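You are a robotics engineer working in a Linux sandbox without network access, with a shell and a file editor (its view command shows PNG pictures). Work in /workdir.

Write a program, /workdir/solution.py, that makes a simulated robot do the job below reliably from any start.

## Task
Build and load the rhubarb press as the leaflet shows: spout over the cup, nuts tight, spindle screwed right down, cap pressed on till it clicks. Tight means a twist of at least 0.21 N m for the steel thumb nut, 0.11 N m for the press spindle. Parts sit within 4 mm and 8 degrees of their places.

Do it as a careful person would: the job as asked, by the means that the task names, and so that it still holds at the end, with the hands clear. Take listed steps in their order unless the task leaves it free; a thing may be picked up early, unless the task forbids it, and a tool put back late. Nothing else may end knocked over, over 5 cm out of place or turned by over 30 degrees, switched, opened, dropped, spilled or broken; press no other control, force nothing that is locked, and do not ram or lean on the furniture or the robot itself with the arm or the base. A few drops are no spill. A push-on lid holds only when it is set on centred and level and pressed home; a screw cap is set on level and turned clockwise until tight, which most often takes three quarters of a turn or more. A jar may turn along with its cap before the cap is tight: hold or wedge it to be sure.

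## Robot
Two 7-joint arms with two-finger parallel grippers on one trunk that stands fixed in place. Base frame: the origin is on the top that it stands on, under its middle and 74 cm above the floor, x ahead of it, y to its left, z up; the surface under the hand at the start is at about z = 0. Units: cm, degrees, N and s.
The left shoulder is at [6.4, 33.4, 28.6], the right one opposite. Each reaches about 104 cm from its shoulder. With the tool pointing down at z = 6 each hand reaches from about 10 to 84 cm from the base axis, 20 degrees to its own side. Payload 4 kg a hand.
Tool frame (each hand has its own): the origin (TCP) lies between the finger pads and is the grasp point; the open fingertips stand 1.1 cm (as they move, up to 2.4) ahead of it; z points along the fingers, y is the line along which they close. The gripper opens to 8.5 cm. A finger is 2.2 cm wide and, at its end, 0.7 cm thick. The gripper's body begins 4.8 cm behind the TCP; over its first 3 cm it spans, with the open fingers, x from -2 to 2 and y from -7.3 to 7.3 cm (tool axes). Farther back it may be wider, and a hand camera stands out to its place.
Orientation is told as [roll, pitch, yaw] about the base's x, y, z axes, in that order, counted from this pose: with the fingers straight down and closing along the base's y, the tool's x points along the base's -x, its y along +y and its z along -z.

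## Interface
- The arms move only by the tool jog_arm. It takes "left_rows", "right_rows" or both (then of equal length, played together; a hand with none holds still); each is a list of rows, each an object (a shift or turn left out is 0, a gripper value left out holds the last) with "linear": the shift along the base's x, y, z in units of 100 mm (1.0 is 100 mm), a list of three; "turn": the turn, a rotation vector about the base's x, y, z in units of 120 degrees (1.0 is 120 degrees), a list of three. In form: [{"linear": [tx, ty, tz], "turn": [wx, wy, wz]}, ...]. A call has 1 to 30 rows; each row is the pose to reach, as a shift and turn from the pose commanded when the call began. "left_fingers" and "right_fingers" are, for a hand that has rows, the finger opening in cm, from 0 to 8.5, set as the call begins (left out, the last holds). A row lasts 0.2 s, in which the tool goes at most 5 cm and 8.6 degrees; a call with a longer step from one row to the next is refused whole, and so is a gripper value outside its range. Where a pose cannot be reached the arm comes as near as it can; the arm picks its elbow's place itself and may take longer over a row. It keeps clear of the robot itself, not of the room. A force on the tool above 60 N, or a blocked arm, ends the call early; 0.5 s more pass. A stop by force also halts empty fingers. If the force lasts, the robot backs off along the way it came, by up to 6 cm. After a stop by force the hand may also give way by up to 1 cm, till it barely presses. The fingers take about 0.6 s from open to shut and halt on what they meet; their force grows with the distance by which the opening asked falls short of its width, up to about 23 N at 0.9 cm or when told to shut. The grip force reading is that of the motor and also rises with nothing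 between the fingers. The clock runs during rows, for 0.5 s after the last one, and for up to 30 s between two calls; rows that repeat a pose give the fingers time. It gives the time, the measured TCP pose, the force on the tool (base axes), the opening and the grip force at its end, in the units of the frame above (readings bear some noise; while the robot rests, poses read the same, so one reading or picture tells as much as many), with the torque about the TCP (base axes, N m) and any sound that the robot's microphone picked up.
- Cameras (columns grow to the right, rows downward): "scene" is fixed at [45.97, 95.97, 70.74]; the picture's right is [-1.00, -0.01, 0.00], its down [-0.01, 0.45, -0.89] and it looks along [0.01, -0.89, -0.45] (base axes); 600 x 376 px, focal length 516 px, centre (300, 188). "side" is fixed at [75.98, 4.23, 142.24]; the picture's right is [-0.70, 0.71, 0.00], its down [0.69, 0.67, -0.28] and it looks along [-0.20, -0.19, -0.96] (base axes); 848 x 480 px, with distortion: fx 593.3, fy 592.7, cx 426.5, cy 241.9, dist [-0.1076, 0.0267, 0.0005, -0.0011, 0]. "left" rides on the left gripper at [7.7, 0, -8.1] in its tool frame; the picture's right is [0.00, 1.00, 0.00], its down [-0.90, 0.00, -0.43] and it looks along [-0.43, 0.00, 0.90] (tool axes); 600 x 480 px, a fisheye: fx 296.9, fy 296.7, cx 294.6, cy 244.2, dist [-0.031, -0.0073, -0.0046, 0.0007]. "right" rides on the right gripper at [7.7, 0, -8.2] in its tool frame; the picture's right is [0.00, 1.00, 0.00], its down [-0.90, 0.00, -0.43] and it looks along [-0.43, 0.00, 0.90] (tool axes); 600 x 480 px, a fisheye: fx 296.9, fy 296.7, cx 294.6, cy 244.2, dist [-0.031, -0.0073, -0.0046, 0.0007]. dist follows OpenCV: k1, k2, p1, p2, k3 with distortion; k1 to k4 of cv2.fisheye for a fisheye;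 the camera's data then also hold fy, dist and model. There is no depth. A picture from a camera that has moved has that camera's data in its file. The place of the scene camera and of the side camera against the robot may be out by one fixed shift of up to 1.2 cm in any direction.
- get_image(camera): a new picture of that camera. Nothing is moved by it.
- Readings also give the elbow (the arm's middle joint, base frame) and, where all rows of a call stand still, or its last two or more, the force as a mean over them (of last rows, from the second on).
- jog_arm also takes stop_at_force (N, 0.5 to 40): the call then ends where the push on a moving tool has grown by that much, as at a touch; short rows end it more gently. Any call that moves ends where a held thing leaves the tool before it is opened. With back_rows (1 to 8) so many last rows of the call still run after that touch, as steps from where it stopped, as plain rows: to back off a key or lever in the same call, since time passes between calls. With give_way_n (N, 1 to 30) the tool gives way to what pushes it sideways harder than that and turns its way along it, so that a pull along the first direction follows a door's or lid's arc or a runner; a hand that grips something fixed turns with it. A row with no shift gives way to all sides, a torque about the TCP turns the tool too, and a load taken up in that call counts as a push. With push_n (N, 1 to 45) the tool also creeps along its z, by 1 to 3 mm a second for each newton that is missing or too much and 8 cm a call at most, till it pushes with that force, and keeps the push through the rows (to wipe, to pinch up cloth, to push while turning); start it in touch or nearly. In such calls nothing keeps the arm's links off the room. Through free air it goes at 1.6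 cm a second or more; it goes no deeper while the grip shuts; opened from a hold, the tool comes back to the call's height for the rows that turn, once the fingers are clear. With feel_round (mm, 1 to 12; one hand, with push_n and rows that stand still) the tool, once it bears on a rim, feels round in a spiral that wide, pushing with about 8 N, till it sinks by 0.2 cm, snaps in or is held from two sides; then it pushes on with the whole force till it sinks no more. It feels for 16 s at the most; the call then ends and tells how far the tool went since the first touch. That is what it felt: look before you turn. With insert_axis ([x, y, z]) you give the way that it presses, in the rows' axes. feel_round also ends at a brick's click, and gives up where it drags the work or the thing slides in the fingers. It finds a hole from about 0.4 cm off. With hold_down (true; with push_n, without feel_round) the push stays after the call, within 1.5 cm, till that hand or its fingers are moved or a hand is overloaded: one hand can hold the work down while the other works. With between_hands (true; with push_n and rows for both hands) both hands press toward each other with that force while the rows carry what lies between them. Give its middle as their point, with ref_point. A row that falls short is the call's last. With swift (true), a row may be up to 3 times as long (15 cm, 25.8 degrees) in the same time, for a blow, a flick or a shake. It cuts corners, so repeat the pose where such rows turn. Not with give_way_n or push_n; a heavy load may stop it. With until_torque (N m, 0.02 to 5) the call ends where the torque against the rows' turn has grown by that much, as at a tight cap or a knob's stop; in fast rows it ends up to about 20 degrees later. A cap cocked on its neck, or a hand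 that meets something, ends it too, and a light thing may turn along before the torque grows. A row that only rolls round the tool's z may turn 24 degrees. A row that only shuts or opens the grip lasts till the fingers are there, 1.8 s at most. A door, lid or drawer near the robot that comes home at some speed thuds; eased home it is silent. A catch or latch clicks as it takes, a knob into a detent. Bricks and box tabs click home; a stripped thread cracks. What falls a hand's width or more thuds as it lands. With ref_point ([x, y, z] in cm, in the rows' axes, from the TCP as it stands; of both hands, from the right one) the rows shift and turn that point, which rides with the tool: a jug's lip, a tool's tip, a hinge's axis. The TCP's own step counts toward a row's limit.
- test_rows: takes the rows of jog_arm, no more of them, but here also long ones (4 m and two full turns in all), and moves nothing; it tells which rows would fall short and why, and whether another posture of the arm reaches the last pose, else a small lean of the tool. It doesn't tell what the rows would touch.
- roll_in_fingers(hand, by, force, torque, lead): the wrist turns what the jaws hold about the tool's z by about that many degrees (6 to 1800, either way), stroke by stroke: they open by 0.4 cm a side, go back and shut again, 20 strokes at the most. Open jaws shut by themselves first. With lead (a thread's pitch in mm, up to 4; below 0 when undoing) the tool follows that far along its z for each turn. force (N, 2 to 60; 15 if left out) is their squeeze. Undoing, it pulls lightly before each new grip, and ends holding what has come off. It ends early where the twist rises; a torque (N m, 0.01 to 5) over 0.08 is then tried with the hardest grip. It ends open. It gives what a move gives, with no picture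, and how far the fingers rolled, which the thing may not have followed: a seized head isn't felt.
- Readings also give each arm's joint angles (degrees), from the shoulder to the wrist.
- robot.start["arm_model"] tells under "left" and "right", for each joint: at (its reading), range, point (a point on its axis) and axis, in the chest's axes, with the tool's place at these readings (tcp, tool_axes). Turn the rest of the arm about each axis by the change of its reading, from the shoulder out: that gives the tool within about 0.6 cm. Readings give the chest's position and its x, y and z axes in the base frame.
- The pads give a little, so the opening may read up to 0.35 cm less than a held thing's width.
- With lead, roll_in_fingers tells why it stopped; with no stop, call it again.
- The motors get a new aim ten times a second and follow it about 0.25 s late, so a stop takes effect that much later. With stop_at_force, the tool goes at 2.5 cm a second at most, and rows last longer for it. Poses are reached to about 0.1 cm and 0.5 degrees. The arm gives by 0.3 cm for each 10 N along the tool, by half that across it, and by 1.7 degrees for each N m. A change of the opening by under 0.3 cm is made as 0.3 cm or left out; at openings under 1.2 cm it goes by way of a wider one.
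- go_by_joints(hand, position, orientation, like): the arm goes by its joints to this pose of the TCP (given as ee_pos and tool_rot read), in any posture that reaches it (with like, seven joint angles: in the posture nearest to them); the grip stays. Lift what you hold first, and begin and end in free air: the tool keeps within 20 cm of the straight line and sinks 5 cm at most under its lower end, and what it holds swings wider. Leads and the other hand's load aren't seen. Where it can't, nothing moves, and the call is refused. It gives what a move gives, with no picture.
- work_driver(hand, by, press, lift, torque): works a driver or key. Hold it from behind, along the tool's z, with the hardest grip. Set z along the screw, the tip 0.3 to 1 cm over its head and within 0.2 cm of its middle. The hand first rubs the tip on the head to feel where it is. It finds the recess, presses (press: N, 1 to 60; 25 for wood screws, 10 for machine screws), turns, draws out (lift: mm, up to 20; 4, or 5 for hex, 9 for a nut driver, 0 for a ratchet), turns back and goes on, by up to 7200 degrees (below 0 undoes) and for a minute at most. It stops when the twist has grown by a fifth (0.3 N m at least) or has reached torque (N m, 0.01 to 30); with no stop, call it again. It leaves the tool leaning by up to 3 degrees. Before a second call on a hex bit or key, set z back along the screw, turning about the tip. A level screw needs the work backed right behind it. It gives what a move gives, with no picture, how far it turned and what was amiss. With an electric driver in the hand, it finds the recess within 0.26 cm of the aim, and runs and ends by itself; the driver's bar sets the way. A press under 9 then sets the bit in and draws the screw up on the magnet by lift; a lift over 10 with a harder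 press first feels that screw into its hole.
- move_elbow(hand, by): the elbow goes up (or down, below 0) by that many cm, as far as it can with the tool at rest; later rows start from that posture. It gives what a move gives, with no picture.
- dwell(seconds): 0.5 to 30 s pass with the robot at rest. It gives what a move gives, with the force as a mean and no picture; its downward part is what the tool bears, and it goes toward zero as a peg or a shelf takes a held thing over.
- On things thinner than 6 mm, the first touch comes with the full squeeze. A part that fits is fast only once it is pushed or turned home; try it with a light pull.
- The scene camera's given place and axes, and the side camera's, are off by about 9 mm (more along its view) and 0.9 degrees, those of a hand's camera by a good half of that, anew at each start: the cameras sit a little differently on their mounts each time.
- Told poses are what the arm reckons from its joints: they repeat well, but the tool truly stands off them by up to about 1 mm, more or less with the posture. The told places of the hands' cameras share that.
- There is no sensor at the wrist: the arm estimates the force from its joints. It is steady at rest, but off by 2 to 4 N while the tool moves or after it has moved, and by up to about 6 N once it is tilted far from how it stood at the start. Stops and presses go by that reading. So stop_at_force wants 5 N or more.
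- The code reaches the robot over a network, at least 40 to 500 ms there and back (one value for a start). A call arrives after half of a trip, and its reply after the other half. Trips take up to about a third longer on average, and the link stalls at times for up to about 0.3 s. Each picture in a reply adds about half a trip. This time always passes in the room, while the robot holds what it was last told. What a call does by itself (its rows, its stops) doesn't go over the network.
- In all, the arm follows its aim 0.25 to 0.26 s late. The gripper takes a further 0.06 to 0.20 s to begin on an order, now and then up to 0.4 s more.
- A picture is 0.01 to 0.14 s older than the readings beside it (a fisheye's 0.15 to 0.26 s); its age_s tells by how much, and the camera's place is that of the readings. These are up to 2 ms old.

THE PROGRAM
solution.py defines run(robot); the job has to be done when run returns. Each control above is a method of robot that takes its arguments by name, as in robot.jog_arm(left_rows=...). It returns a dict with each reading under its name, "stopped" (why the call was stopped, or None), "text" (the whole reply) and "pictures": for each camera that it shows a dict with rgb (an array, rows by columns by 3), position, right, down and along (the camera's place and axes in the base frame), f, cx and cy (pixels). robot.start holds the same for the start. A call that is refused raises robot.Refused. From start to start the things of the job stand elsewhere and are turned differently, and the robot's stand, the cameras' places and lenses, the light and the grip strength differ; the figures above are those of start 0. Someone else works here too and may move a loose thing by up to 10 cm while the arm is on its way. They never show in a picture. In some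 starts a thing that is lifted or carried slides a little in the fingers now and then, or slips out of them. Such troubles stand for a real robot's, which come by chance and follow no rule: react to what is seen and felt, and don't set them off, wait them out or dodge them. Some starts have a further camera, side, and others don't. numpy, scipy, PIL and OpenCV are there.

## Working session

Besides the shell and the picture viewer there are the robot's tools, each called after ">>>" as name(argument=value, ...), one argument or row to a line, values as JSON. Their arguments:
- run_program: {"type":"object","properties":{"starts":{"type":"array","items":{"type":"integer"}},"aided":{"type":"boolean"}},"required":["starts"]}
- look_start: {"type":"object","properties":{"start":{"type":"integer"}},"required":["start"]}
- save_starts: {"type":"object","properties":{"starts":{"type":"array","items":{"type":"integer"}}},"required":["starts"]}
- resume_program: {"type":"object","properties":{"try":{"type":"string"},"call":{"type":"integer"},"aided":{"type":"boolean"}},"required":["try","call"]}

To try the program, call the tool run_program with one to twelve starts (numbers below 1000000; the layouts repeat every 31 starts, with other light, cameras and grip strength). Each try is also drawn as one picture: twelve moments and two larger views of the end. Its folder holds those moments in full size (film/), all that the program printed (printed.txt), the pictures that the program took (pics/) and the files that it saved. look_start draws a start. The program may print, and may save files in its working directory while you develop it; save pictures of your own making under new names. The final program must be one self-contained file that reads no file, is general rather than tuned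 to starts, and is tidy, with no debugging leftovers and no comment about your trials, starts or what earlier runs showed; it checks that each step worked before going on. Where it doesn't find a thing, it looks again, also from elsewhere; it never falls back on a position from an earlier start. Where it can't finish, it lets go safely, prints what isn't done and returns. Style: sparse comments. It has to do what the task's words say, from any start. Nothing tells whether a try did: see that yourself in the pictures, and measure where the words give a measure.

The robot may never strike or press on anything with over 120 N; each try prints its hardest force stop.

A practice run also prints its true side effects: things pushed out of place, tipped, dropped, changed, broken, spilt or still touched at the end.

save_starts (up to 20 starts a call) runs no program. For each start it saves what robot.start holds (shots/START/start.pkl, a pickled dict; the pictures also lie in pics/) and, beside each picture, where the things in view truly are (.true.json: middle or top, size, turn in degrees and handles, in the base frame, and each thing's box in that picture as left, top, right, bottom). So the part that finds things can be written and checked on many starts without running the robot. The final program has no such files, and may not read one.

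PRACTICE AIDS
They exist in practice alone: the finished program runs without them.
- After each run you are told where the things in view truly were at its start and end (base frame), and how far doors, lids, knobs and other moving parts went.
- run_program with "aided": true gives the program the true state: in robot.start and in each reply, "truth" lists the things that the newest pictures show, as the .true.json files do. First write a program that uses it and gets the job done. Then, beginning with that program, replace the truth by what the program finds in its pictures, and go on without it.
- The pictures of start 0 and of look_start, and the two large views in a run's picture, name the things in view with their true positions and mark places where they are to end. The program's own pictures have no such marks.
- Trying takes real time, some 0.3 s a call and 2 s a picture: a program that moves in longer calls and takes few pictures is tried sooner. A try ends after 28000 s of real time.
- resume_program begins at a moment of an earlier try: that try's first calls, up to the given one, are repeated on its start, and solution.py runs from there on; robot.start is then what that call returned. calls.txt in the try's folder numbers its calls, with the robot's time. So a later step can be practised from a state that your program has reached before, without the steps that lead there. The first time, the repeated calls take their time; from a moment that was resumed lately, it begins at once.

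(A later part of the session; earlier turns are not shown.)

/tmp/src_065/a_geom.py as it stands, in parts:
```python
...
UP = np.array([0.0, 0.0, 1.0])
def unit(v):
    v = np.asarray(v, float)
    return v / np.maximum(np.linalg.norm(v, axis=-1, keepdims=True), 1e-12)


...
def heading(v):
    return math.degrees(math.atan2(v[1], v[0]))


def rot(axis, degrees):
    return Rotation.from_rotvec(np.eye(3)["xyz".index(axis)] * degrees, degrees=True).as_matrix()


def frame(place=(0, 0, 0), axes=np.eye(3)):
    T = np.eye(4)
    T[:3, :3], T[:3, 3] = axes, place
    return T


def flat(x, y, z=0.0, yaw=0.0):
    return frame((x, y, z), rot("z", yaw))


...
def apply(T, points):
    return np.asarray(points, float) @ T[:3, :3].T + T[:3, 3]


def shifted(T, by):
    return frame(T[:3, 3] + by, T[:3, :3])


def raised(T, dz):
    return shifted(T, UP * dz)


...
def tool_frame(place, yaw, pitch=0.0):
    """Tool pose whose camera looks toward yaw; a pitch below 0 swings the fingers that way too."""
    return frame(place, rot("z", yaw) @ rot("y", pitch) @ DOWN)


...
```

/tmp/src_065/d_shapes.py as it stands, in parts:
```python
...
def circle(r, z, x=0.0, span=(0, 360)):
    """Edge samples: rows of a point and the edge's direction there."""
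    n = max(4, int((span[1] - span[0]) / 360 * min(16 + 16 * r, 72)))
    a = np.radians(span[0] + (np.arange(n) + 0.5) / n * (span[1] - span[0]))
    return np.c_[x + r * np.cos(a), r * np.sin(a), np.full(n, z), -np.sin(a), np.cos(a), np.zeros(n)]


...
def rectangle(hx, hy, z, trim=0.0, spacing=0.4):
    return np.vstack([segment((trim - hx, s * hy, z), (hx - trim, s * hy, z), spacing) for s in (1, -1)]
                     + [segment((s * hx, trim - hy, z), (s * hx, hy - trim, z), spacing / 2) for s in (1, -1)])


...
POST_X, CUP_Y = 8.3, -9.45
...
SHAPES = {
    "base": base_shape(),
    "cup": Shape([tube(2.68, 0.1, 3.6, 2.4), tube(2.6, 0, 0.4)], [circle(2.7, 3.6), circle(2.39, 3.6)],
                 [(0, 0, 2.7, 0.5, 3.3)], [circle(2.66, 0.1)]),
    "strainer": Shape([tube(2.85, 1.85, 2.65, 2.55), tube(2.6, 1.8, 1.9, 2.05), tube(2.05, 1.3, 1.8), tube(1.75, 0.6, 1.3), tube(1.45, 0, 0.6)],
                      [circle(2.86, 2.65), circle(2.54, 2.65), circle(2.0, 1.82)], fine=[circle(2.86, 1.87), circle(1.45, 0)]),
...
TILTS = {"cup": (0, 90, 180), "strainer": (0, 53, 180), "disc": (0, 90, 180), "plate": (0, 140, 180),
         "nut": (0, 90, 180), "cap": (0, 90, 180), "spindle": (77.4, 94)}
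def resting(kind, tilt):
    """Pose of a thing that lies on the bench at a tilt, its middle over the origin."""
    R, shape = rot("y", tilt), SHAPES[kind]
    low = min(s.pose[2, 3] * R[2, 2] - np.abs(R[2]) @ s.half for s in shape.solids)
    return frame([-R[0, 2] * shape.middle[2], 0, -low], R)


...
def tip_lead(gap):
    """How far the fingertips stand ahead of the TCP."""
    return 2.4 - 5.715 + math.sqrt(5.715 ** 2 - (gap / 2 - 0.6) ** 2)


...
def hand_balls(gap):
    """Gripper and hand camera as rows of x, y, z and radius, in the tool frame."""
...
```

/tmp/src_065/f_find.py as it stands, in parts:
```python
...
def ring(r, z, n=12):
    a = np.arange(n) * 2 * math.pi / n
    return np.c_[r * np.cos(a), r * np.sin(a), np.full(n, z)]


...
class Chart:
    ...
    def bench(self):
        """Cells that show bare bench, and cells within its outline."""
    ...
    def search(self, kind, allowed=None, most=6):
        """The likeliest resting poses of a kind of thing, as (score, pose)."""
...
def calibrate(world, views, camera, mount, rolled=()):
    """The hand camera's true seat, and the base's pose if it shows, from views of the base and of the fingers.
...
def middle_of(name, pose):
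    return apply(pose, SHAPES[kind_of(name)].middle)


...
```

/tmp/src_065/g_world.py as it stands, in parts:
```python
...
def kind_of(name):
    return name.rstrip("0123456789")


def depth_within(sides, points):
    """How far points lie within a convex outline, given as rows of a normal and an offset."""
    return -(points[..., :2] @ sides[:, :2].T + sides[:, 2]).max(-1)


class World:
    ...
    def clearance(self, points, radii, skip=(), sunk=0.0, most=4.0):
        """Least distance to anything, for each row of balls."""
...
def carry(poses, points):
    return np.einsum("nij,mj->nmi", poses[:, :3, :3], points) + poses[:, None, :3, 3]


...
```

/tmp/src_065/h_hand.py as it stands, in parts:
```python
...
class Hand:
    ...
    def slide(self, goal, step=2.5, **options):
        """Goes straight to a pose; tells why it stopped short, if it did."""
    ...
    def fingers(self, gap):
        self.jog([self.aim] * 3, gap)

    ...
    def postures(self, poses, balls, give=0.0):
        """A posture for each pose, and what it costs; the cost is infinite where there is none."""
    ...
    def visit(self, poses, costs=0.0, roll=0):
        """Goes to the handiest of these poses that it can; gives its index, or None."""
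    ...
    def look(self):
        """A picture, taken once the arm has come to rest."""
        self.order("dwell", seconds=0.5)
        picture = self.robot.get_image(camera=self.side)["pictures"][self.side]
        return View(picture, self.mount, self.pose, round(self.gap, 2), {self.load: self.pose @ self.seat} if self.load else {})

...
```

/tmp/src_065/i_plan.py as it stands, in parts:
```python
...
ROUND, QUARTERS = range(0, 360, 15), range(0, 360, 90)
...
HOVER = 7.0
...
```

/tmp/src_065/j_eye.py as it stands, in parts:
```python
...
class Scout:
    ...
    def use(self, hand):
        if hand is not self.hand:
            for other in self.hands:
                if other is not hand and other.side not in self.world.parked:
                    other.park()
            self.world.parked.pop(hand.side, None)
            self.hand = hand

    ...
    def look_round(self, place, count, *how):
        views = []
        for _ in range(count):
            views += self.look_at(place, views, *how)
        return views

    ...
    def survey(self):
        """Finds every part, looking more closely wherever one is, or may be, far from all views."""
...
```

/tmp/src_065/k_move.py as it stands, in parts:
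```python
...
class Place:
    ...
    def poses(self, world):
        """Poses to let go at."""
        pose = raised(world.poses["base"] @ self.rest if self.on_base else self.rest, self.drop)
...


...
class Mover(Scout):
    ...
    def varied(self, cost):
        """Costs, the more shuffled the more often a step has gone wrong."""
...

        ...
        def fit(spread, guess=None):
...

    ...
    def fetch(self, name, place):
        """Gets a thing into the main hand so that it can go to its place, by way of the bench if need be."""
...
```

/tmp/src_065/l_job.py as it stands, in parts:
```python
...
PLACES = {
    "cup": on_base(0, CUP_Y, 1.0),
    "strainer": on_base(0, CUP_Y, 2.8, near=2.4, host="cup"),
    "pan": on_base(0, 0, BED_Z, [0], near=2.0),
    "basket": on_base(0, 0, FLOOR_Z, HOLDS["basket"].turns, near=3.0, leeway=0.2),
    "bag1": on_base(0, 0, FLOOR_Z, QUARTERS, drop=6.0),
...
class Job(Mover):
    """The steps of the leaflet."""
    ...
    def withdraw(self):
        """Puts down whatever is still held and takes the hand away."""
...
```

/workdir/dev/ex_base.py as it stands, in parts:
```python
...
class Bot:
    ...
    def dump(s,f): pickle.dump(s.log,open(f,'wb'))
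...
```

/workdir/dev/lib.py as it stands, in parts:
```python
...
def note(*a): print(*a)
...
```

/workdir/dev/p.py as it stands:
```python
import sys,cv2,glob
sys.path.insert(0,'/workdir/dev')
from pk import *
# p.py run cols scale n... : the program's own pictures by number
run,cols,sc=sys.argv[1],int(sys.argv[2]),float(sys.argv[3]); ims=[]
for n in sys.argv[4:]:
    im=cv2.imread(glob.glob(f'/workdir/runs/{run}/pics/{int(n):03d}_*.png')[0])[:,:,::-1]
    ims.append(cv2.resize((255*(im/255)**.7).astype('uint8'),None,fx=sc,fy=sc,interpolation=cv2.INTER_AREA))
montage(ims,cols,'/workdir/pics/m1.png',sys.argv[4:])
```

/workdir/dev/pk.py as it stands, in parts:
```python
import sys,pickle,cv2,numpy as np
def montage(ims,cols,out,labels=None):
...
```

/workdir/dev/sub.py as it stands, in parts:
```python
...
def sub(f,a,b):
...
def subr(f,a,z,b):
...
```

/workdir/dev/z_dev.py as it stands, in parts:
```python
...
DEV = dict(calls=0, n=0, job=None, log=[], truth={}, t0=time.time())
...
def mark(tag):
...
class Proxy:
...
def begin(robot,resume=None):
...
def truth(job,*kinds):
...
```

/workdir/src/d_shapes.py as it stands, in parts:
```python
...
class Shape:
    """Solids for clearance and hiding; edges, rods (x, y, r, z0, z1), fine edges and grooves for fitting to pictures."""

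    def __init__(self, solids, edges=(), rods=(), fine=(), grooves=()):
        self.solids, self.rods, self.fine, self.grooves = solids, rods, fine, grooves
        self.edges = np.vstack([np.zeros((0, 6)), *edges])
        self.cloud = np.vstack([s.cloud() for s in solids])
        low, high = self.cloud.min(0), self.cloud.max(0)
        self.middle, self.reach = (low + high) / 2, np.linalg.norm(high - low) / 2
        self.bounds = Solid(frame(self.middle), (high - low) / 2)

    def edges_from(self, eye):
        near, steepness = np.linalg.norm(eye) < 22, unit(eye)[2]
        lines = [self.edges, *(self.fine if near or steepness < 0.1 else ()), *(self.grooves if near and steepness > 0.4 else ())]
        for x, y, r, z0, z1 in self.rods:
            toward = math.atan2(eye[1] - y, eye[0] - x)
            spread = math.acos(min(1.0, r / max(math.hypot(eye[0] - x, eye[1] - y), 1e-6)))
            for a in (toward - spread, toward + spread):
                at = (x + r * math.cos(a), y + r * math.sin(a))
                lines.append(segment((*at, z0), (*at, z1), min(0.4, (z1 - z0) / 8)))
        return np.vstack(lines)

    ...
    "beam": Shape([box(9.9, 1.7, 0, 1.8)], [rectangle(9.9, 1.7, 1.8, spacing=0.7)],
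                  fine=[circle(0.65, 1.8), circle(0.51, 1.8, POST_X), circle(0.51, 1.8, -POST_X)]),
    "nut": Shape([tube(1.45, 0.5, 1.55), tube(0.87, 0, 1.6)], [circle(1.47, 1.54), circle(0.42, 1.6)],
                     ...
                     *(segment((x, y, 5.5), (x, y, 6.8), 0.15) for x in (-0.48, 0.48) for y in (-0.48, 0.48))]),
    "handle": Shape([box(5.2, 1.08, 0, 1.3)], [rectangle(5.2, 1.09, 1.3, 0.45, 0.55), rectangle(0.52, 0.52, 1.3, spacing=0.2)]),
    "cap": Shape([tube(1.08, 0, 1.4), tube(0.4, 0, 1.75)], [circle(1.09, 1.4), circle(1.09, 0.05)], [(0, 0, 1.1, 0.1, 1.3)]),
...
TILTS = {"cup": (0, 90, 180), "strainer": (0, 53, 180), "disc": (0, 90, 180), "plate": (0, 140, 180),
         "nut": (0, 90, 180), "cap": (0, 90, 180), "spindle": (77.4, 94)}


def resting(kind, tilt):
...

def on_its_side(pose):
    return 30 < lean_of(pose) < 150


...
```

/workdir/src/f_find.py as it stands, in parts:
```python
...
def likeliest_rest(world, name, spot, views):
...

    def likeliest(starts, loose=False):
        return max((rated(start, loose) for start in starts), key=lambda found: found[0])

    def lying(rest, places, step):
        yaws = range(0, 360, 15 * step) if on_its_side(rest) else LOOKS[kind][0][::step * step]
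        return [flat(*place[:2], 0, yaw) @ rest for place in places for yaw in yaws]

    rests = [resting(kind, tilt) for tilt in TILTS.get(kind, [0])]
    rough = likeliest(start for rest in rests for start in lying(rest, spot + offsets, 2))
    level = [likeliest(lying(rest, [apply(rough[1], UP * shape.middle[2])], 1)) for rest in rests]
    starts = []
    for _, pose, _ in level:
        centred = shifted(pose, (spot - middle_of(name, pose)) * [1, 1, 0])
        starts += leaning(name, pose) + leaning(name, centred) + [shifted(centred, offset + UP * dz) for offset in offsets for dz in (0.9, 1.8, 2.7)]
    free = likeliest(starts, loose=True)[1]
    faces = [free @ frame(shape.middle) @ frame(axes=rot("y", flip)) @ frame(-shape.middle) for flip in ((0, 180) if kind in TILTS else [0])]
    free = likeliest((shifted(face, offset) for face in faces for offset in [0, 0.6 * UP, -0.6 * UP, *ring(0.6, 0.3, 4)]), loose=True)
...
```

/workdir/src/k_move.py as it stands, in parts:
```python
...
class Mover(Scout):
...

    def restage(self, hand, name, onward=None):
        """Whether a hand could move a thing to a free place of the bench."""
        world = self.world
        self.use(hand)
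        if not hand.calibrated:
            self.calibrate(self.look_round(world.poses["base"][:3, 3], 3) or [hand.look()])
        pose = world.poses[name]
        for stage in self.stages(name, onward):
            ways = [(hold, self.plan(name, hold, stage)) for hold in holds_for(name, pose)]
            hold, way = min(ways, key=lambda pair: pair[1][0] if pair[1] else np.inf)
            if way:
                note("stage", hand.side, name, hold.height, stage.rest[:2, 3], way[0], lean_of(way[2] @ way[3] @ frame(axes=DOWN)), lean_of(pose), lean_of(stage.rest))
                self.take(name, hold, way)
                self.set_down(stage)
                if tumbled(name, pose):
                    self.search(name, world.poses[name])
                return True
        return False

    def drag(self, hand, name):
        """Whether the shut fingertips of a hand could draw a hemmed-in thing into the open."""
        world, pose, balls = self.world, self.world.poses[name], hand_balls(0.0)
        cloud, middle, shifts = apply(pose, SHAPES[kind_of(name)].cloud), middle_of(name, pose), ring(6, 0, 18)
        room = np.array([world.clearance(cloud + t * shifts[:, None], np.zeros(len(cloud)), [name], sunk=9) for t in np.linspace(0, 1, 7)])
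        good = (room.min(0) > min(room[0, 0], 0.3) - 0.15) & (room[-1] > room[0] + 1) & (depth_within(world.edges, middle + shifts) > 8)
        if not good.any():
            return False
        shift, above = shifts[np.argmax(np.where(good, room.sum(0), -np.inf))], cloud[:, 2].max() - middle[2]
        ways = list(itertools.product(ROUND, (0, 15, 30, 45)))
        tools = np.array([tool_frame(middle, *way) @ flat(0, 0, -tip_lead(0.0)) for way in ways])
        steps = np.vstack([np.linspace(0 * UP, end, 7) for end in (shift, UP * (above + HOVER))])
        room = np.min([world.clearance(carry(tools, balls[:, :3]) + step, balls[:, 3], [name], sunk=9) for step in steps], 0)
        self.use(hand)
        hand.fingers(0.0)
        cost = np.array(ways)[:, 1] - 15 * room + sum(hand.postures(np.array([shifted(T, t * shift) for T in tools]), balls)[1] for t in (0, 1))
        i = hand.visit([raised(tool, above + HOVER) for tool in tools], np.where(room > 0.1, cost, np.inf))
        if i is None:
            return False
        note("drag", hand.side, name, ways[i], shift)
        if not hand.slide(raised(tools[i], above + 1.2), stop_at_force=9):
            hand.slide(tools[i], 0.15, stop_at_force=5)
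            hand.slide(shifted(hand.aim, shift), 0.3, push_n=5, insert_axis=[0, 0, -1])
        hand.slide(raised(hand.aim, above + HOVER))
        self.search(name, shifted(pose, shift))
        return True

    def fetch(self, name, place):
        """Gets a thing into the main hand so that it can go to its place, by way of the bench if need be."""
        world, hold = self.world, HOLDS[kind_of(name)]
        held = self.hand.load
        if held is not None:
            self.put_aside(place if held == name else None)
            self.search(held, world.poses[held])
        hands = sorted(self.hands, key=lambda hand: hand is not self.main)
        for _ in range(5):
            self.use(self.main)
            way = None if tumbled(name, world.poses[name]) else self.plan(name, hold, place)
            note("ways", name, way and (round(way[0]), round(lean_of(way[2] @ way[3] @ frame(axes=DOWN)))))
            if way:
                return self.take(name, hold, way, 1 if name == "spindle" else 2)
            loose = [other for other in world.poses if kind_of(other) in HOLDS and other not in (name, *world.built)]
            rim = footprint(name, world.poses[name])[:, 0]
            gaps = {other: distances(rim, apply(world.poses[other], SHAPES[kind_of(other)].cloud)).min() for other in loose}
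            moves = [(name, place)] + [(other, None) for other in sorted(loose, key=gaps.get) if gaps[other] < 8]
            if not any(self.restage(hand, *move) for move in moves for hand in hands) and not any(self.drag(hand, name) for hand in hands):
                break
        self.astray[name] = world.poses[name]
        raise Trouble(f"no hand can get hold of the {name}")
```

View /workdir/pics/m1.png

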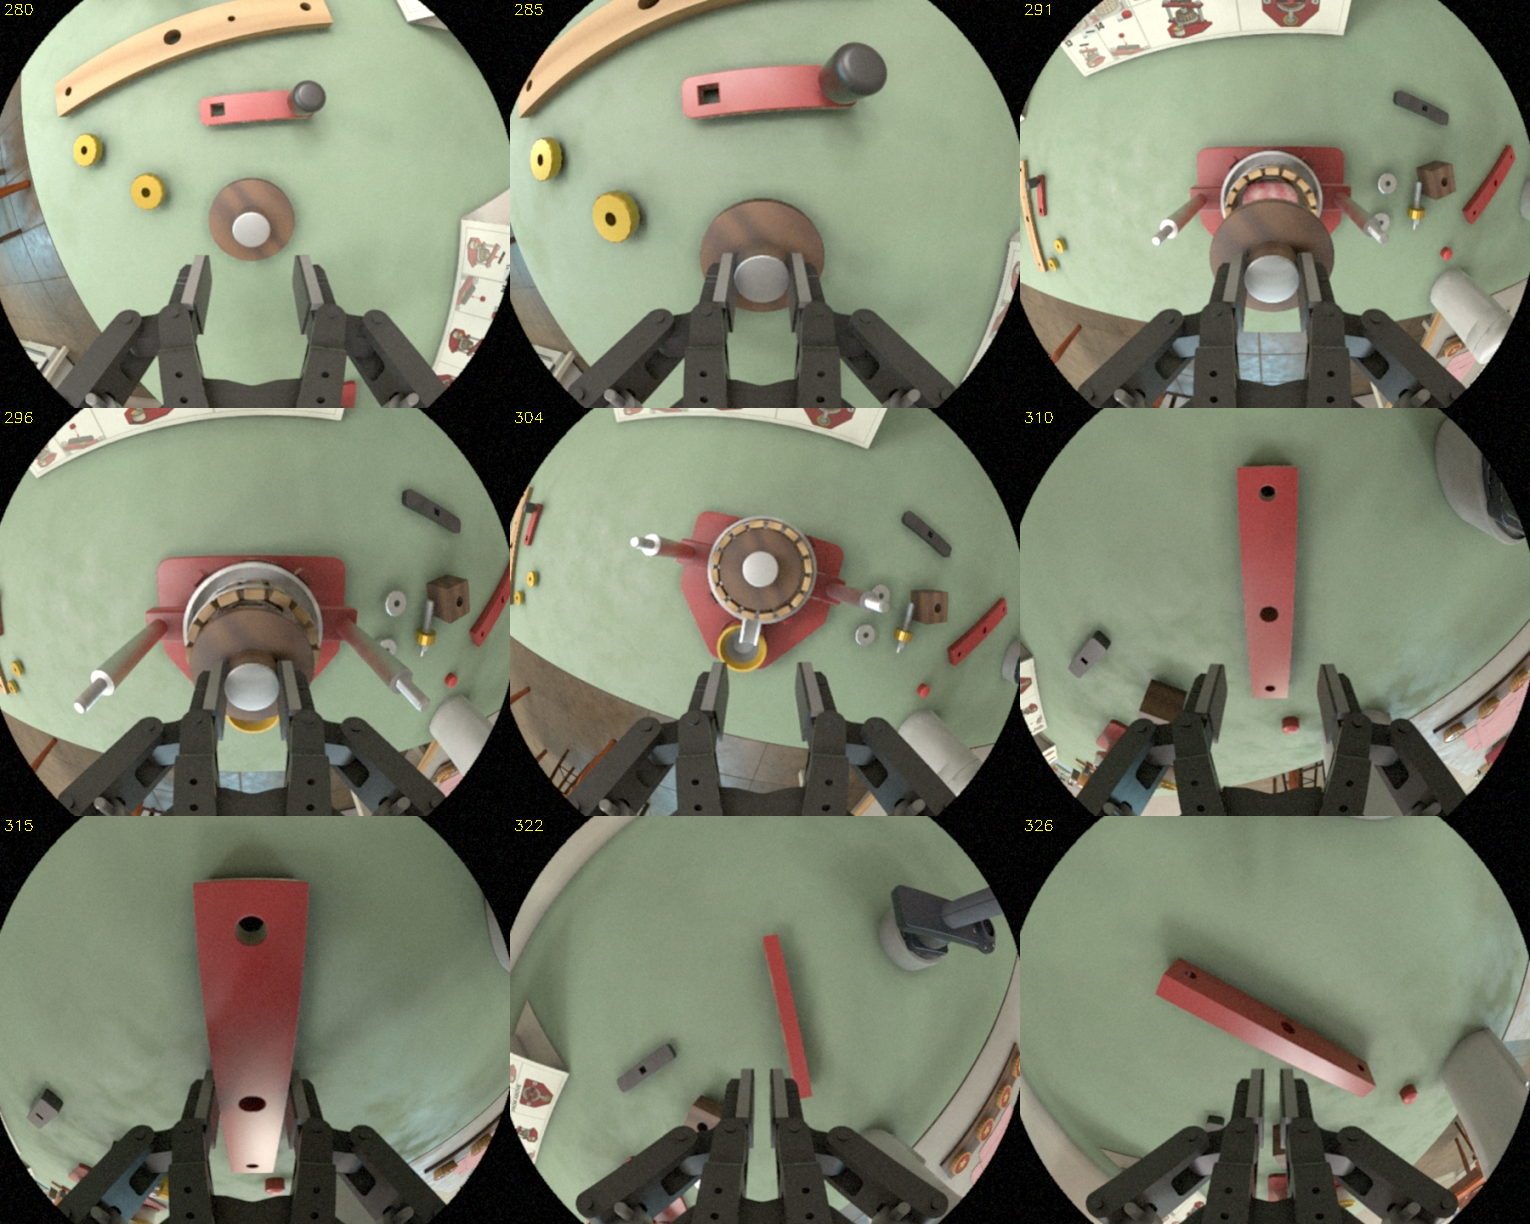

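```bash
cd /workdir; python3 dev/p.py 065_start159 3 0.85 329 332 336 339 342 345 2>&1 | tail -2; sed -n 313,330p runs/065_start159/calls.txt | tr '\n' ';'; cat dev/fall.py; cat dev/z_dev.py | head -120; cat dev/build.sh
```

```text
313 520.3 s go_by_joints;314 527.1 s go_by_joints;315 528.2 s dwell;316 528.2 s get_image;317 532.4 s go_by_joints;318 533.5 s dwell;319 533.5 s get_image;320 536.8 s go_by_joints;321 537.8 s dwell;322 537.9 s get_image;323 551.4 s go_by_joints;324 556.2 s go_by_joints;325 558.0 s go_by_joints;326 559.5 s go_by_joints;327 560.5 s dwell;328 560.6 s get_image;329 568.6 s go_by_joints;330 569.6 s dwell;def true_of(job,name):
    m=middle_of(name,job.world.poses[name]) if name in job.world.poses else middle_of(name,job.astray.get(name,np.eye(4)))
    ts=[t for t in DEV['truth'] if KIND.get(t['name'])==kind_of(name)]
    if not ts: return 'unseen'
    t=min(ts,key=lambda t:np.linalg.norm(np.array(t['centre'])-m))
    return f"true {t['centre']} t{t['tilt']} err {np.array(t['centre'])-m} est t{lean_of(job.world.poses[name]):.0f}" if name in job.world.poses else f"true {t['centre']} t{t['tilt']}"
_search=Scout.search
def search(s,name,*a):
    try: _search(s,name,*a)
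    finally: note('FOUND',name,true_of(s,name))
Scout.search=search
def sabotage(job,name,rng):
    W,h=job.world,job.hand; kind=kind_of(name); B=W.poses['base']
    for _ in range(30):
        mode=MODE[0]
        a=rng.uniform(0,2*np.pi); d=np.array([np.cos(a),np.sin(a),0])
        if mode=='on':
            o=rng.choice([n for n in W.poses if n not in(name,'base','leaflet','holder') and kind_of(n) in('bag','disc','plate','beam','handle','pan','strainer')])
            p=middle_of(o,W.poses[o])*[1,1,0]+d*(min(SHAPES[kind_of(o)].reach,5)*.55+SHAPES[kind].reach*.35); top=5
        elif mode=='foot': o='base'; p=apply(B,[rng.choice([-1,1])*rng.uniform(6,10),rng.uniform(5,7),0]); top=12
        else: o=''; p=next(job.free_spots(name,B[:3,3])); top=5
        if depth_within(W.edges,p)<14: continue
        tilt=rng.uniform(0,20)
        goals=[frame(p+UP*(top+rng.uniform(2,6)),rot('z',y)@rot('y',tilt*s)@rot('z',y2))@frame(-SHAPES[kind].middle)@inv(h.seat) for y in range(0,360,45) for s in(1,-1) for y2 in ((0,180) if not h.hold.radius else (0,90,180,270))]
        if h.visit(goals,rng.random(len(goals))*60) is not None:
            job.astray[name],h.load=h.pose@h.seat,None; h.fingers(h.gap+1.5); note('DROP',name,mode,o,round(tilt)); return
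    raise Trouble('no drop')
@guarded
def run(robot):
    job=begin(robot,RESUME); rng=np.random.default_rng(int(abs(robot.start['left_ee_pos'][0])*100))
    if not RESUME: job.survey(); mark('survey')
    W=job.world
    for name,MODE[0] in ORDER:
        if name.startswith('@'): continue
        place=PLACES[name]; dropped=False
        for job.setbacks in range(9):
            try:
                if job.setbacks: job.recover(name)
                if name not in W.poses and job.hand.load!=name: job.search(name,W.poses['base'])
                if MODE[0]=='flip' and not dropped:
                    flip(job,name); dropped=True; raise Trouble('dropped')
                job.fetch(name,place)
                if not dropped:
                    sabotage(job,name,rng); dropped=True; mark('drop'); raise Trouble('dropped')
                job.put_aside(); job.hand.look(); note('OK',name,job.setbacks,true_of(job,name)); break
            except (Trouble,robot.Refused) as t: note('TROUBLE',name,t)
        else:
            note('FAILED',name); job.astray.pop(name,None); job.back_off()
            if job.hand.load: job.put_aside()
    job.withdraw()
def flip(job,name):
    kind=kind_of(name); W=job.world; hold=holds_for(name,frame(axes=rot('y',90)))[-1]
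    for tilt in (104,100,96):
        for s in job.stages(name):
            stage=Place(flat(*s.rest[:2,3])@resting(kind,tilt),ROUND,on_base=False,drop=.3)
            way=job.plan(name,hold,stage)
            if way:
                job.take(name,hold,way); job.set_down(stage); job.astray[name]=W.poses.pop(name); note('DROP',name,'flip',tilt); mark('drop'); return
    raise Trouble('no flip')
MODE=[0]
ORDER=[('disc','flip'),('plate','flip'),('bag1','foot'),('nut1','foot'),('cap','foot'),('handle','foot')]
import pickle, traceback, time, sys, os
np.set_printoptions(precision=2, suppress=True, linewidth=200)
DEV = dict(calls=0, n=0, job=None, log=[], truth={}, t0=time.time())
RESUME = REDO = None
KIND={'press base':'base','juice cup':'cup','juice strainer':'strainer','juice pan':'pan','press basket':'basket','rhubarb pulp bag':'bag','drain disc':'disc','press plate':'plate','press beam':'beam','press handle':'handle','steel thumb nut':'nut','press spindle':'spindle','spindle cap':'cap'}
def fmt(a):
    if isinstance(a,(float,np.floating)): return f'{a:.2f}'
    if isinstance(a,np.ndarray) and a.ndim==0: return fmt(a.item())
    if isinstance(a,np.ndarray) and a.shape==(6,): return str(np.r_[a[:3],np.degrees(a[3:])])
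    return str(a)
def note(*a, dev=None):
    tag=''
    if dev is not None:
        view,fit=dev; s=fit.sights[0]; DEV['n']+=1; tag=f"#{DEV['n']}"
        im=(255*(view.rgb/255)**.7).astype(np.uint8); im=cv2.resize(im,None,fx=2,fy=2,interpolation=cv2.INTER_CUBIC)
        for s in fit.sights:
          if s.view is view and len(s.points):
            for q,m,k in zip(s.pixels(fit.x)*2+.5,s.misses(fit.x),s.contrast):
                cv2.circle(im,(int(round(q[0])),int(round(q[1]))),1,(0,255,255) if abs(m)<.7 and k>.02 else (255,255,0) if k>.02 else (255,0,255),-1)
        cv2.imwrite(f"fit{DEV['n']:03d}.jpg",im[:,:,::-1])
    with open('log.txt','a') as f: print(f"[{DEV['calls']}|p{len(DEV['log'])}]{tag}",*map(fmt,a),file=f)
def state(job):
    w=job.world
    d=dict(world={k:v for k,v in w.__dict__.items() if k not in('fixtures','parked')},parked={k:[s.pose for s in v.solids] for k,v in w.parked.items()},
      hands=[{k:v for k,v in h.__dict__.items() if k not in('robot','world','arm','reply','hold')} for h in job.hands],hand=job.hand.side,
      job={k:v for k,v in job.__dict__.items() if k not in('robot','world','hands','hand','main')},main=job.main.side)
    return copy.deepcopy(d)
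def restore(job,d):
    job.world.__dict__.update(d['world']); job.__dict__.update(d['job'])
    job.world.parked={k:Shape([Solid(p,(6,6,6),0.0) for p in v]) for k,v in d['parked'].items()}
    for h,v in zip(job.hands,d['hands']): h.__dict__.update(v); h.arm.low[1]=-40
    job.main=[h for h in job.hands if h.side==d.get('main',d['hand'])][0]
    job.hand=[h for h in job.hands if h.side==d['hand']][0]
def mark(tag):
    note('MARK',tag,round(time.time()-DEV['t0']),'s')
    d=state(DEV['job']); d['reply']=dict(DEV['job'].hand.reply); d['reply'].pop('pictures',None)
    if d['world']['gaps'] is not None: d['world']['gaps']=np.float16(d['world']['gaps'])
    pickle.dump(d,open(f"state{DEV['calls']}.pkl",'wb'))
class Proxy:
    def __init__(s,robot): s.robot=robot; s.start=robot.start; s.Refused=robot.Refused
    def __getattr__(s,name):
        def call(**k):
            DEV['calls']+=1
            try: r=getattr(s.robot,name)(**k)
            except s.Refused as e: DEV['calls']-=1; note('refused',name,str(e)[:24],DEV['job'].hand.joints.round() if DEV['job'].hand else '',np.round(k.get('like',0)),np.round(k.get('position',0))); raise
            if name=='get_image':
                j=DEV['job']; h=j.hand
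                if 'truth' in r: DEV['truth']=r['truth']
                DEV['log'].append(dict(pic={a:b for a,b in r['pictures'][k['camera']].items()},tool=h.pose,gap=h.gap,mount=h.mount,load=h.load,seat=h.seat,poses=dict(j.world.poses),built=list(j.world.built),truth=r.get('truth'),call=DEV['calls']))
            elif r.get('stopped') or name in('roll_in_fingers',) or 'push_n' in k or any(w in r['text'].lower() for w in('sound','heard','click','thud')):
                note(name,'->',' | '.join(l for l in r['text'].split('\n') if not l.startswith(('left_','right_','chest','clock','left j','right j'))).replace('; the commanded pose now lies on the row\'s line, as far along as the tool got','').replace('the force on the tool changed by as much as was asked','force'))
            return r
        return call
def begin(robot,resume=None):
    p=Proxy(robot)
    if resume:
        run_,call=resume
        d=pickle.load(open(f'/workdir/runs/{run_}/state{call}.pkl','rb')); d['world']['gaps']=np.float32(d['world']['gaps'])
        p.start=pickle.load(open(f'/workdir/runs/{run_}/start.pkl','rb')); DEV['calls']=call
    pickle.dump(p.start,open('start.pkl','wb')); DEV['t0']=time.time()
    job=DEV['job']=Job(p)
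    if resume: restore(job,d); job.hand.reply.update(d['reply'])
    return job
def guarded(f):
    def run(robot):
        try: f(robot)
        except Exception as e:
            tb=traceback.extract_tb(sys.exc_info()[2]); msg=f'EXC {e!r} '+' < '.join(f'{t.name}:{t.lineno}' for t in tb[::-1][:6]); print(msg); note(msg)
        pickle.dump(DEV['log'],open('views.pkl','wb'))
    return run

def truth(job,*kinds):
    job.hand.look(); B=inv(job.world.poses['base'])
    note('TRUTH',*[f"{KIND.get(t['name'])}{apply(B,t['centre'])} y{wrap(t['yaw']-yaw_of(inv(B))):.0f} t{t['tilt']}" for t in DEV['truth'] if KIND.get(t['name']) in kinds])
#!/bin/bash
cd /workdir; python3 - "$@" <<'PY'
import sys,glob
fs=sorted(glob.glob('src/[a-x]_*.py'))+['dev/z_dev.py']+sys.argv[1:]
open('solution.py','w').write('\n\n\n'.join(open(f).read().strip() for f in fs)+'\n')
PY
python3 -m py_compile solution.py
```

View /workdir/pics/m1.png

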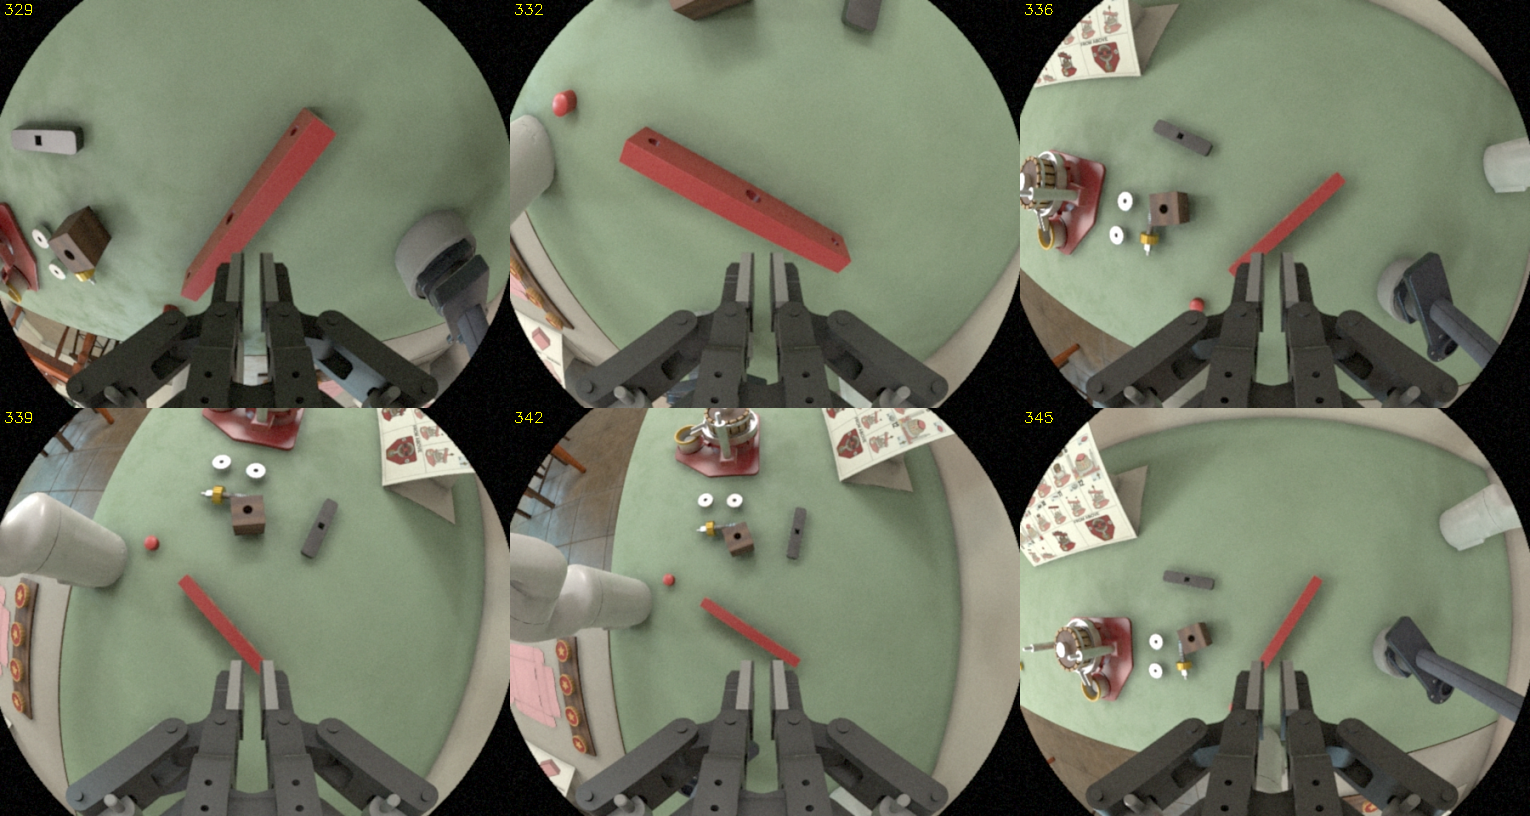

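```bash
cd /workdir; cat runs/*/printed.txt | grep -o "the [a-z0-9]* slipped" | sort | uniq -c; grep -h -E "DROP|FOUND" runs/*/log.txt | grep -A1 -E "DROP (pan|basket|beam|handle)" | grep FOUND | sed -E 's/.*FOUND //' | awk '{print $1, $6}' | sort | uniq -c | head -40; grep -h -B0 -E "search (pan|basket|beam|handle) " runs/*/log.txt | wc -l; cat dev/sub.py; cat dev/dragt.py
```

```text
      2 the bag2 slipped
      1 the basket slipped
      8 the beam slipped
      4 the cap slipped
      1 the cup slipped
      4 the disc slipped
      2 the handle slipped
     10 the nut1 slipped
      5 the nut2 slipped
      5 the pan slipped
      3 the plate slipped
      2 the spindle slipped
      1 the strainer slipped
      1 basket 
      1 basket t10
      1 basket t2
      2 beam t0
      1 beam t20
      1 handle 
      1 handle t0
      2 handle t180
      2 handle t90
      1 pan 
      1 pan t7
      1 pan t8
186
import glob
def sub(f,a,b):
    f=glob.glob(f'/workdir/src/{f}_*.py')[0] if len(f)==1 else f
    s=open(f).read(); assert a in s,(f,a); open(f,'w').write(s.replace(a,b,1))
def subr(f,a,z,b):
    "replace from marker a up to (not including) marker z"
    f=glob.glob(f'/workdir/src/{f}_*.py')[0] if len(f)==1 else f
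    s=open(f).read(); i=s.index(a); j=len(s) if z is None else s.index(z,i+1); open(f,'w').write(s[:i]+b+s[j:])
def true_of(job,name):
    m=middle_of(name,job.world.poses[name])
    ts=[t for t in DEV['truth'] if KIND.get(t['name'])==kind_of(name)]
    if not ts: return 'unseen'
    t=min(ts,key=lambda t:np.linalg.norm(np.array(t['centre'])-m))
    return f"true {t['centre']} t{t['tilt']} err {np.array(t['centre'])-m}"
@guarded
def run(robot):
    job=begin(robot,RESUME); job.survey(); mark('survey'); W=job.world
    for name in ('nut1','cap','disc','bag1','handle','plate'):
        job.setbacks=0; m=middle_of(name,W.poses[name]); sh=SHAPES[kind_of(name)]; r=np.linalg.norm(sh.cloud[:,:2],axis=1).max()
        try:
            job.search(name,W.poses[name]); note('BEFORE',name,true_of(job,name))
            for a in range(0,360,60):
                p=m+rot('z',a)@[r+1.4,0,0]; W.fixtures.append(Shape([tube(1.0,0,2,0.0,*p[:2])]))
                try: ok=job.drag(job.main,name)
                finally: W.fixtures.pop()
                if ok: break
            note('DRAG',ok,true_of(job,name))
        except (Trouble,robot.Refused) as t:
            note('TROUBLE',t); job.recover(name)
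    job.withdraw()
```

```bash
cd /workdir; python3 - <<'E'
import sys; sys.path.insert(0,'dev')
from pk import *
import cv2,numpy as np
ims=[]
for n,c in ((326,(300,265)),(329,(275,255)),(332,(285,230)),(315,(295,335)),(310,(292,243))):
    im=cv2.imread(f'runs/065_start159/pics/{n}_left.png')[:,:,::-1]
    im=(255*(im/255)**.6).astype('uint8')
    ims.append(cv2.resize(im[c[1]-30:c[1]+30,c[0]-30:c[0]+30],None,fx=5,fy=5,interpolation=cv2.INTER_CUBIC))
montage(ims,5,'pics/m1.png')
E
```

```text
(no output)
```

View /workdir/pics/m1.png

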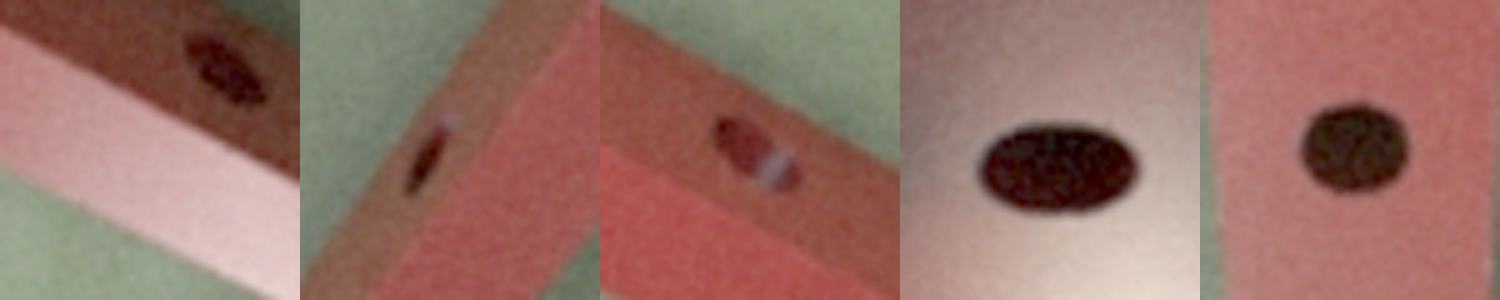

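```bash
cd /workdir; python3 - <<'E'
import sys; sys.path.insert(0,'dev')
from sub import *
sub('d','''    """Solids for clearance and hiding; edges, rods (x, y, r, z0, z1), fine edges and grooves for fitting to pictures."""

    def __init__(self, solids, edges=(), rods=(), fine=(), grooves=()):
        self.solids, self.rods, self.fine, self.grooves = solids, rods, fine, grooves
''','''    """Solids for clearance and hiding; edges, rods (x, y, r, z0, z1), fine edges, grooves and edges underneath for fitting to pictures."""

    def __init__(self, solids, edges=(), rods=(), fine=(), grooves=(), under=()):
        self.solids, self.rods, self.fine, self.grooves, self.under = solids, rods, fine, grooves, under
''')
sub('d','''*(self.grooves if near and steepness > 0.4 else ())]
''','''*(self.grooves if near and steepness > 0.4 else ())]
        lines += self.under if steepness < 0.1 else ()
''')
sub('d','''circle(0.51, 1.8, -POST_X)]),''','''circle(0.51, 1.8, -POST_X)], under=[rectangle(9.9, 1.7, 0, spacing=0.7)]),''')
sub('d','''rectangle(0.52, 0.52, 1.3, spacing=0.2)]),''','''rectangle(0.52, 0.52, 1.3, spacing=0.2)],
                    under=[rectangle(5.2, 1.09, 0, 0.45, 0.55), rectangle(0.52, 0.52, 0, spacing=0.2)]),''')
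sub('d','''"spindle": (77.4, 94)}
''','''"spindle": (77.4, 94)}
BARS = ("beam", "handle")
''')
sub('d','''def on_its_side(pose):''','''def edgewise(kind):
    """Likewise for a bar on its narrow side."""
    return frame([0, *SHAPES[kind].bounds.half[:0:-1]], rot("x", 90))


def on_its_side(pose):''')
sub('f','''15 * step) if on_its_side(rest) else''','''15 * step) if on_its_side(rest) and kind in TILTS else''')
sub('f','''    rests = [resting(kind, tilt) for tilt in TILTS.get(kind, [0])]
''','''    rests = [resting(kind, tilt) for tilt in TILTS.get(kind, [0])] + ([edgewise(kind)] if kind in BARS else [])
''')
subr('k','    def restage(','        pose = world.poses[name]\n        for stage','''    def ready(self, hand):
        self.use(hand)
        if not hand.calibrated:
            self.calibrate(self.look_round(self.world.poses["base"][:3, 3], 3) or [hand.look()])

    def restage(self, hand, name, onward=None):
        """Whether a hand could move a thing to a free place of the bench."""
        world = self.world
        self.ready(hand)
''')
subr('k','    def drag(','    def fetch(','''    def room_to_shift(self, name, shifts):
        """The room that a thing has, step by step along each of some shifts."""
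        cloud = apply(self.world.poses[name], SHAPES[kind_of(name)].cloud)
        return np.array([self.world.clearance(cloud + t * shifts[:, None], np.zeros(len(cloud)), [name], sunk=9) for t in np.linspace(0, 1, 7)])

    def point_at(self, hand, name, start, shift, yaws):
        """Brings the shut fingertips over a point from which they can stroke along; gives the tool's pose at that point, or None."""
        balls, rise = hand_balls(0.0), apply(self.world.poses[name], SHAPES[kind_of(name)].cloud)[:, 2].max() - start[2] + HOVER
        ways = list(itertools.product(yaws, (0, 15, 30, 45)))
        tools = np.array([tool_frame(start, *way) @ flat(0, 0, -tip_lead(0.0)) for way in ways])
        steps = np.vstack([np.linspace(0 * UP, end, 7) for end in (shift, UP * rise)])
        room = np.min([self.world.clearance(carry(tools, balls[:, :3]) + step, balls[:, 3], [name], sunk=9) for step in steps], 0)
        self.ready(hand)
        hand.fingers(0.0)
        cost = np.array(ways)[:, 1] - 15 * room + sum(hand.postures(np.array([shifted(T, t * shift) for T in tools]), balls)[1] for t in (0, 1))
        i = hand.visit([raised(tool, rise) for tool in tools], np.where(room > 0.1, cost, np.inf))
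        note("stroke", hand.side, name, i is not None and ways[i], shift)
        return None if i is None else tools[i]

    def drag(self, hand, name):
        """Whether a hand could draw a hemmed-in thing into the open."""
        pose, shifts = self.world.poses[name], ring(6, 0, 18)
        middle, room = middle_of(name, pose), self.room_to_shift(name, shifts)
        good = (room.min(0) > min(room[0, 0], 0.3) - 0.15) & (room[-1] > room[0] + 1) & (depth_within(self.world.edges, middle + shifts) > 8)
        shift = shifts[np.argmax(np.where(good, room.sum(0), -np.inf))]
        tool = self.point_at(hand, name, middle, shift, ROUND) if good.any() else None
        if tool is None:
            return False
        above = hand.aim
        if not hand.slide(raised(above, 1.2 - HOVER), stop_at_force=9):
            hand.slide(tool, 0.15, stop_at_force=5)
            hand.slide(shifted(hand.aim, shift), 0.3, push_n=5, insert_axis=[0, 0, -1])
        hand.slide(raised(hand.aim, above[2, 3] - hand.aim[2, 3]))
        self.search(name, shifted(pose, shift))
        return True

    def topple(self, hand, name):
        """Whether a hand could push over a bar that stands on its narrow side."""
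        pose, (_, high, thick) = self.world.poses[name], SHAPES[name].bounds.half
        middle, sides = middle_of(name, pose), unit(pose[:3, 2] * [1, 1, 0]) * [[1], [-1]]
        room = np.minimum(self.room_to_shift(name, 2.5 * high * sides)[-1], depth_within(self.world.edges, middle + 5 * sides))
        for side in sides[np.argsort(self.varied(-5 * room))]:
            start, shift = middle + UP * (high - 0.5) - (thick + 1.8) * side, (1.8 + 1.5 * high) * side
            tool = self.point_at(hand, name, start, shift, heading(side) + np.array([90, -90]))
            if tool is not None:
                if not hand.slide(tool, stop_at_force=9):
                    hand.slide(shifted(tool, shift), 0.3, stop_at_force=10)
                hand.slide(raised(hand.aim, HOVER))
                self.search(name, shifted(pose, (high + thick) * side))
                return True
        return False

''')
sub('k','''        for _ in range(5):
            self.use(self.main)
''','''        for _ in range(5):
            if name in BARS and abs(world.poses[name][2, 1]) > 0.75 and any(self.topple(hand, name) for hand in hands):
                continue
            self.use(self.main)
''')
E
cat > dev/edge.py <<'E'
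import sys; sys.path.insert(0,'/workdir/dev')
from lib import *
# offline: the edgewise beam in run 065_start159
def load(n):
    d=json.load(open(f'/workdir/runs/065_start159/pics/{n}_left.json')); return d
print(load(326))
E
python3 dev/edge.py
```

```text
{'position': [11.93, 3.78, 17.6], 'right': [-0.7063, 0.7079, -0.0018], 'down': [0.5897, 0.5897, 0.5519], 'along': [0.3917, 0.3887, -0.834], 'f': 296.9, 'cx': 294.6, 'cy': 244.2, 'fy': 296.7, 'dist': [-0.031, -0.0073, -0.0046, 0.0007], 'model': 'fisheye', 'age_s': 0.209}
```

```bash
cd /workdir; cat > dev/from.py <<'E'
@guarded
def run(robot):
    job=begin(robot); W=job.world; job.survey(); left=list(PLACES)
    while left[0]!='beam':
        n=left.pop(0); W.poses[n]=W.poses['base']@PLACES[n].rest; W.built.append(n)
    note('beam' in W.poses and W.poses['beam'][:3,3]); mark('survey')
    try:
        while left:
            job.fit(left[0]); truth(job,kind_of(left[0])); mark(left.pop(0))
    except (Trouble, robot.Refused) as t: print(t); note('GAVE UP',t)
    job.withdraw()
E
dev/build.sh dev/from.py; sed -n 283,286p runs/065_start159/calls.txt
```

```text
283 443.0 s jog_arm
284 445.1 s jog_arm
285 450.6 s go_by_joints
286 451.6 s dwell
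```

>>> resume_program(
  try="065_start159",
  call=285,
  aided=true,
)

```text
start 159: the program ran to its end; ended at 451 s after 0 calls; force stops 0; side effects: none; picture: runs/066_start159/film.png
truly, at the start (base frame, cm): press base middle [42.8, 47.0, 9.2], turned -135.0 degrees; juice cup middle [21.1, 39.4, 1.8], turned 98.0 degrees; juice strainer middle [26.6, 55.2, 1.3], turned -120.0 degrees; juice pan middle [54.8, 62.8, 1.1], turned -61.0 degrees; press basket middle [59.3, 84.1, 2.9], turned -35.0 degrees; rhubarb pulp bag middle [61.4, 44.1, 0.9], turned -10.0 degrees; drain disc middle [72.4, 53.5, 0.5], turned 57.0 degrees; rhubarb pulp bag middle [43.1, 71.4, 0.9], turned 109.0 degrees; press plate middle [70.6, 73.2, 1.4], turned 155.0 degrees; press beam middle [17.0, 12.7, 0.9], turned -91.0 degrees; press handle middle [38.2, 19.0, 0.7], turned 33.0 degrees; steel thumb nut middle [30.7, 36.4, 0.8], turned -103.0 degrees; steel thumb nut middle [34.5, 31.9, 0.8], turned -45.0 degrees; press spindle middle [28.1, 30.2, 1.5], turned 75.0 degrees; spindle cap middle [14.8, 29.9, 0.9], turned 29.0 degrees; spindle holder middle [29.2, 25.2, 2.3], turned -115.0 degrees
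truly, at the end (base frame, cm): press base middle [42.8, 47.0, 9.2], turned -135.0 degrees; juice cup middle [38.6, 51.0, 2.8], turned 38.0 degrees; juice strainer middle [38.6, 51.0, 4.1], turned -150.0 degrees; juice pan middle [44.2, 45.3, 6.7], turned -131.0 degrees; press basket middle [45.2, 44.5, 8.9], turned -47.0 degrees; rhubarb pulp bag middle [45.3, 44.5, 9.6], turned -46.0 degrees; drain disc middle [45.3, 44.6, 8.2], turned -4.0 degrees; rhubarb pulp bag middle [45.3, 44.6, 6.9], turned 44.0 degrees; press plate middle [45.3, 44.5, 11.9], turned 79.0 degrees; press beam middle [19.1, 12.0, 1.7], turned -78.0 degrees; press handle middle [38.2, 19.0, 0.7], turned 33.0 degrees; steel thumb nut middle [30.7, 36.4, 0.8], turned -103.0 degrees; steel thumb nut middle [34.5, 31.9, 0.8], turned -45.0 degrees; press spindle middle [28.1, 30.2, 1.5], turned 75.0 degrees; spindle cap middle [14.8, 29.9, 0.9], turned 29.0 degrees; spindle holder middle [29.2, 25.2, 2.3], turned -115.0 degrees
EXC KeyError('left') __init__:1120 < __init__:1408 < __init__:1618 < begin:2378 < run:2396 < run:2383
```

>>> save_starts(
  starts=[159],
)

```text
shots/159: start.pkl, pics/000_scene.true.json, pics/000_right.true.json, pics/000_left.true.json, pics/000_side.true.json
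```

```bash
cd /workdir; python3 - <<'E'
s=open('dev/from.py').read()
s=s.replace("job=begin(robot); W","""p=Proxy(robot); p.start=pickle.load(open('/workdir/shots/159/start.pkl','rb')); pickle.dump(p.start,open('start.pkl','wb')); job=DEV['job']=Job(p)
    job.hands[0].reply.update(robot.dwell(seconds=.5))
    for h in job.hands: h.aim=h.pose
    job.hands[0].fingers(8.5); W""")
open('dev/from.py','w').write(s)
E
dev/build.sh dev/from.py; ls shots/159
```

```text
pics
start.pkl
```

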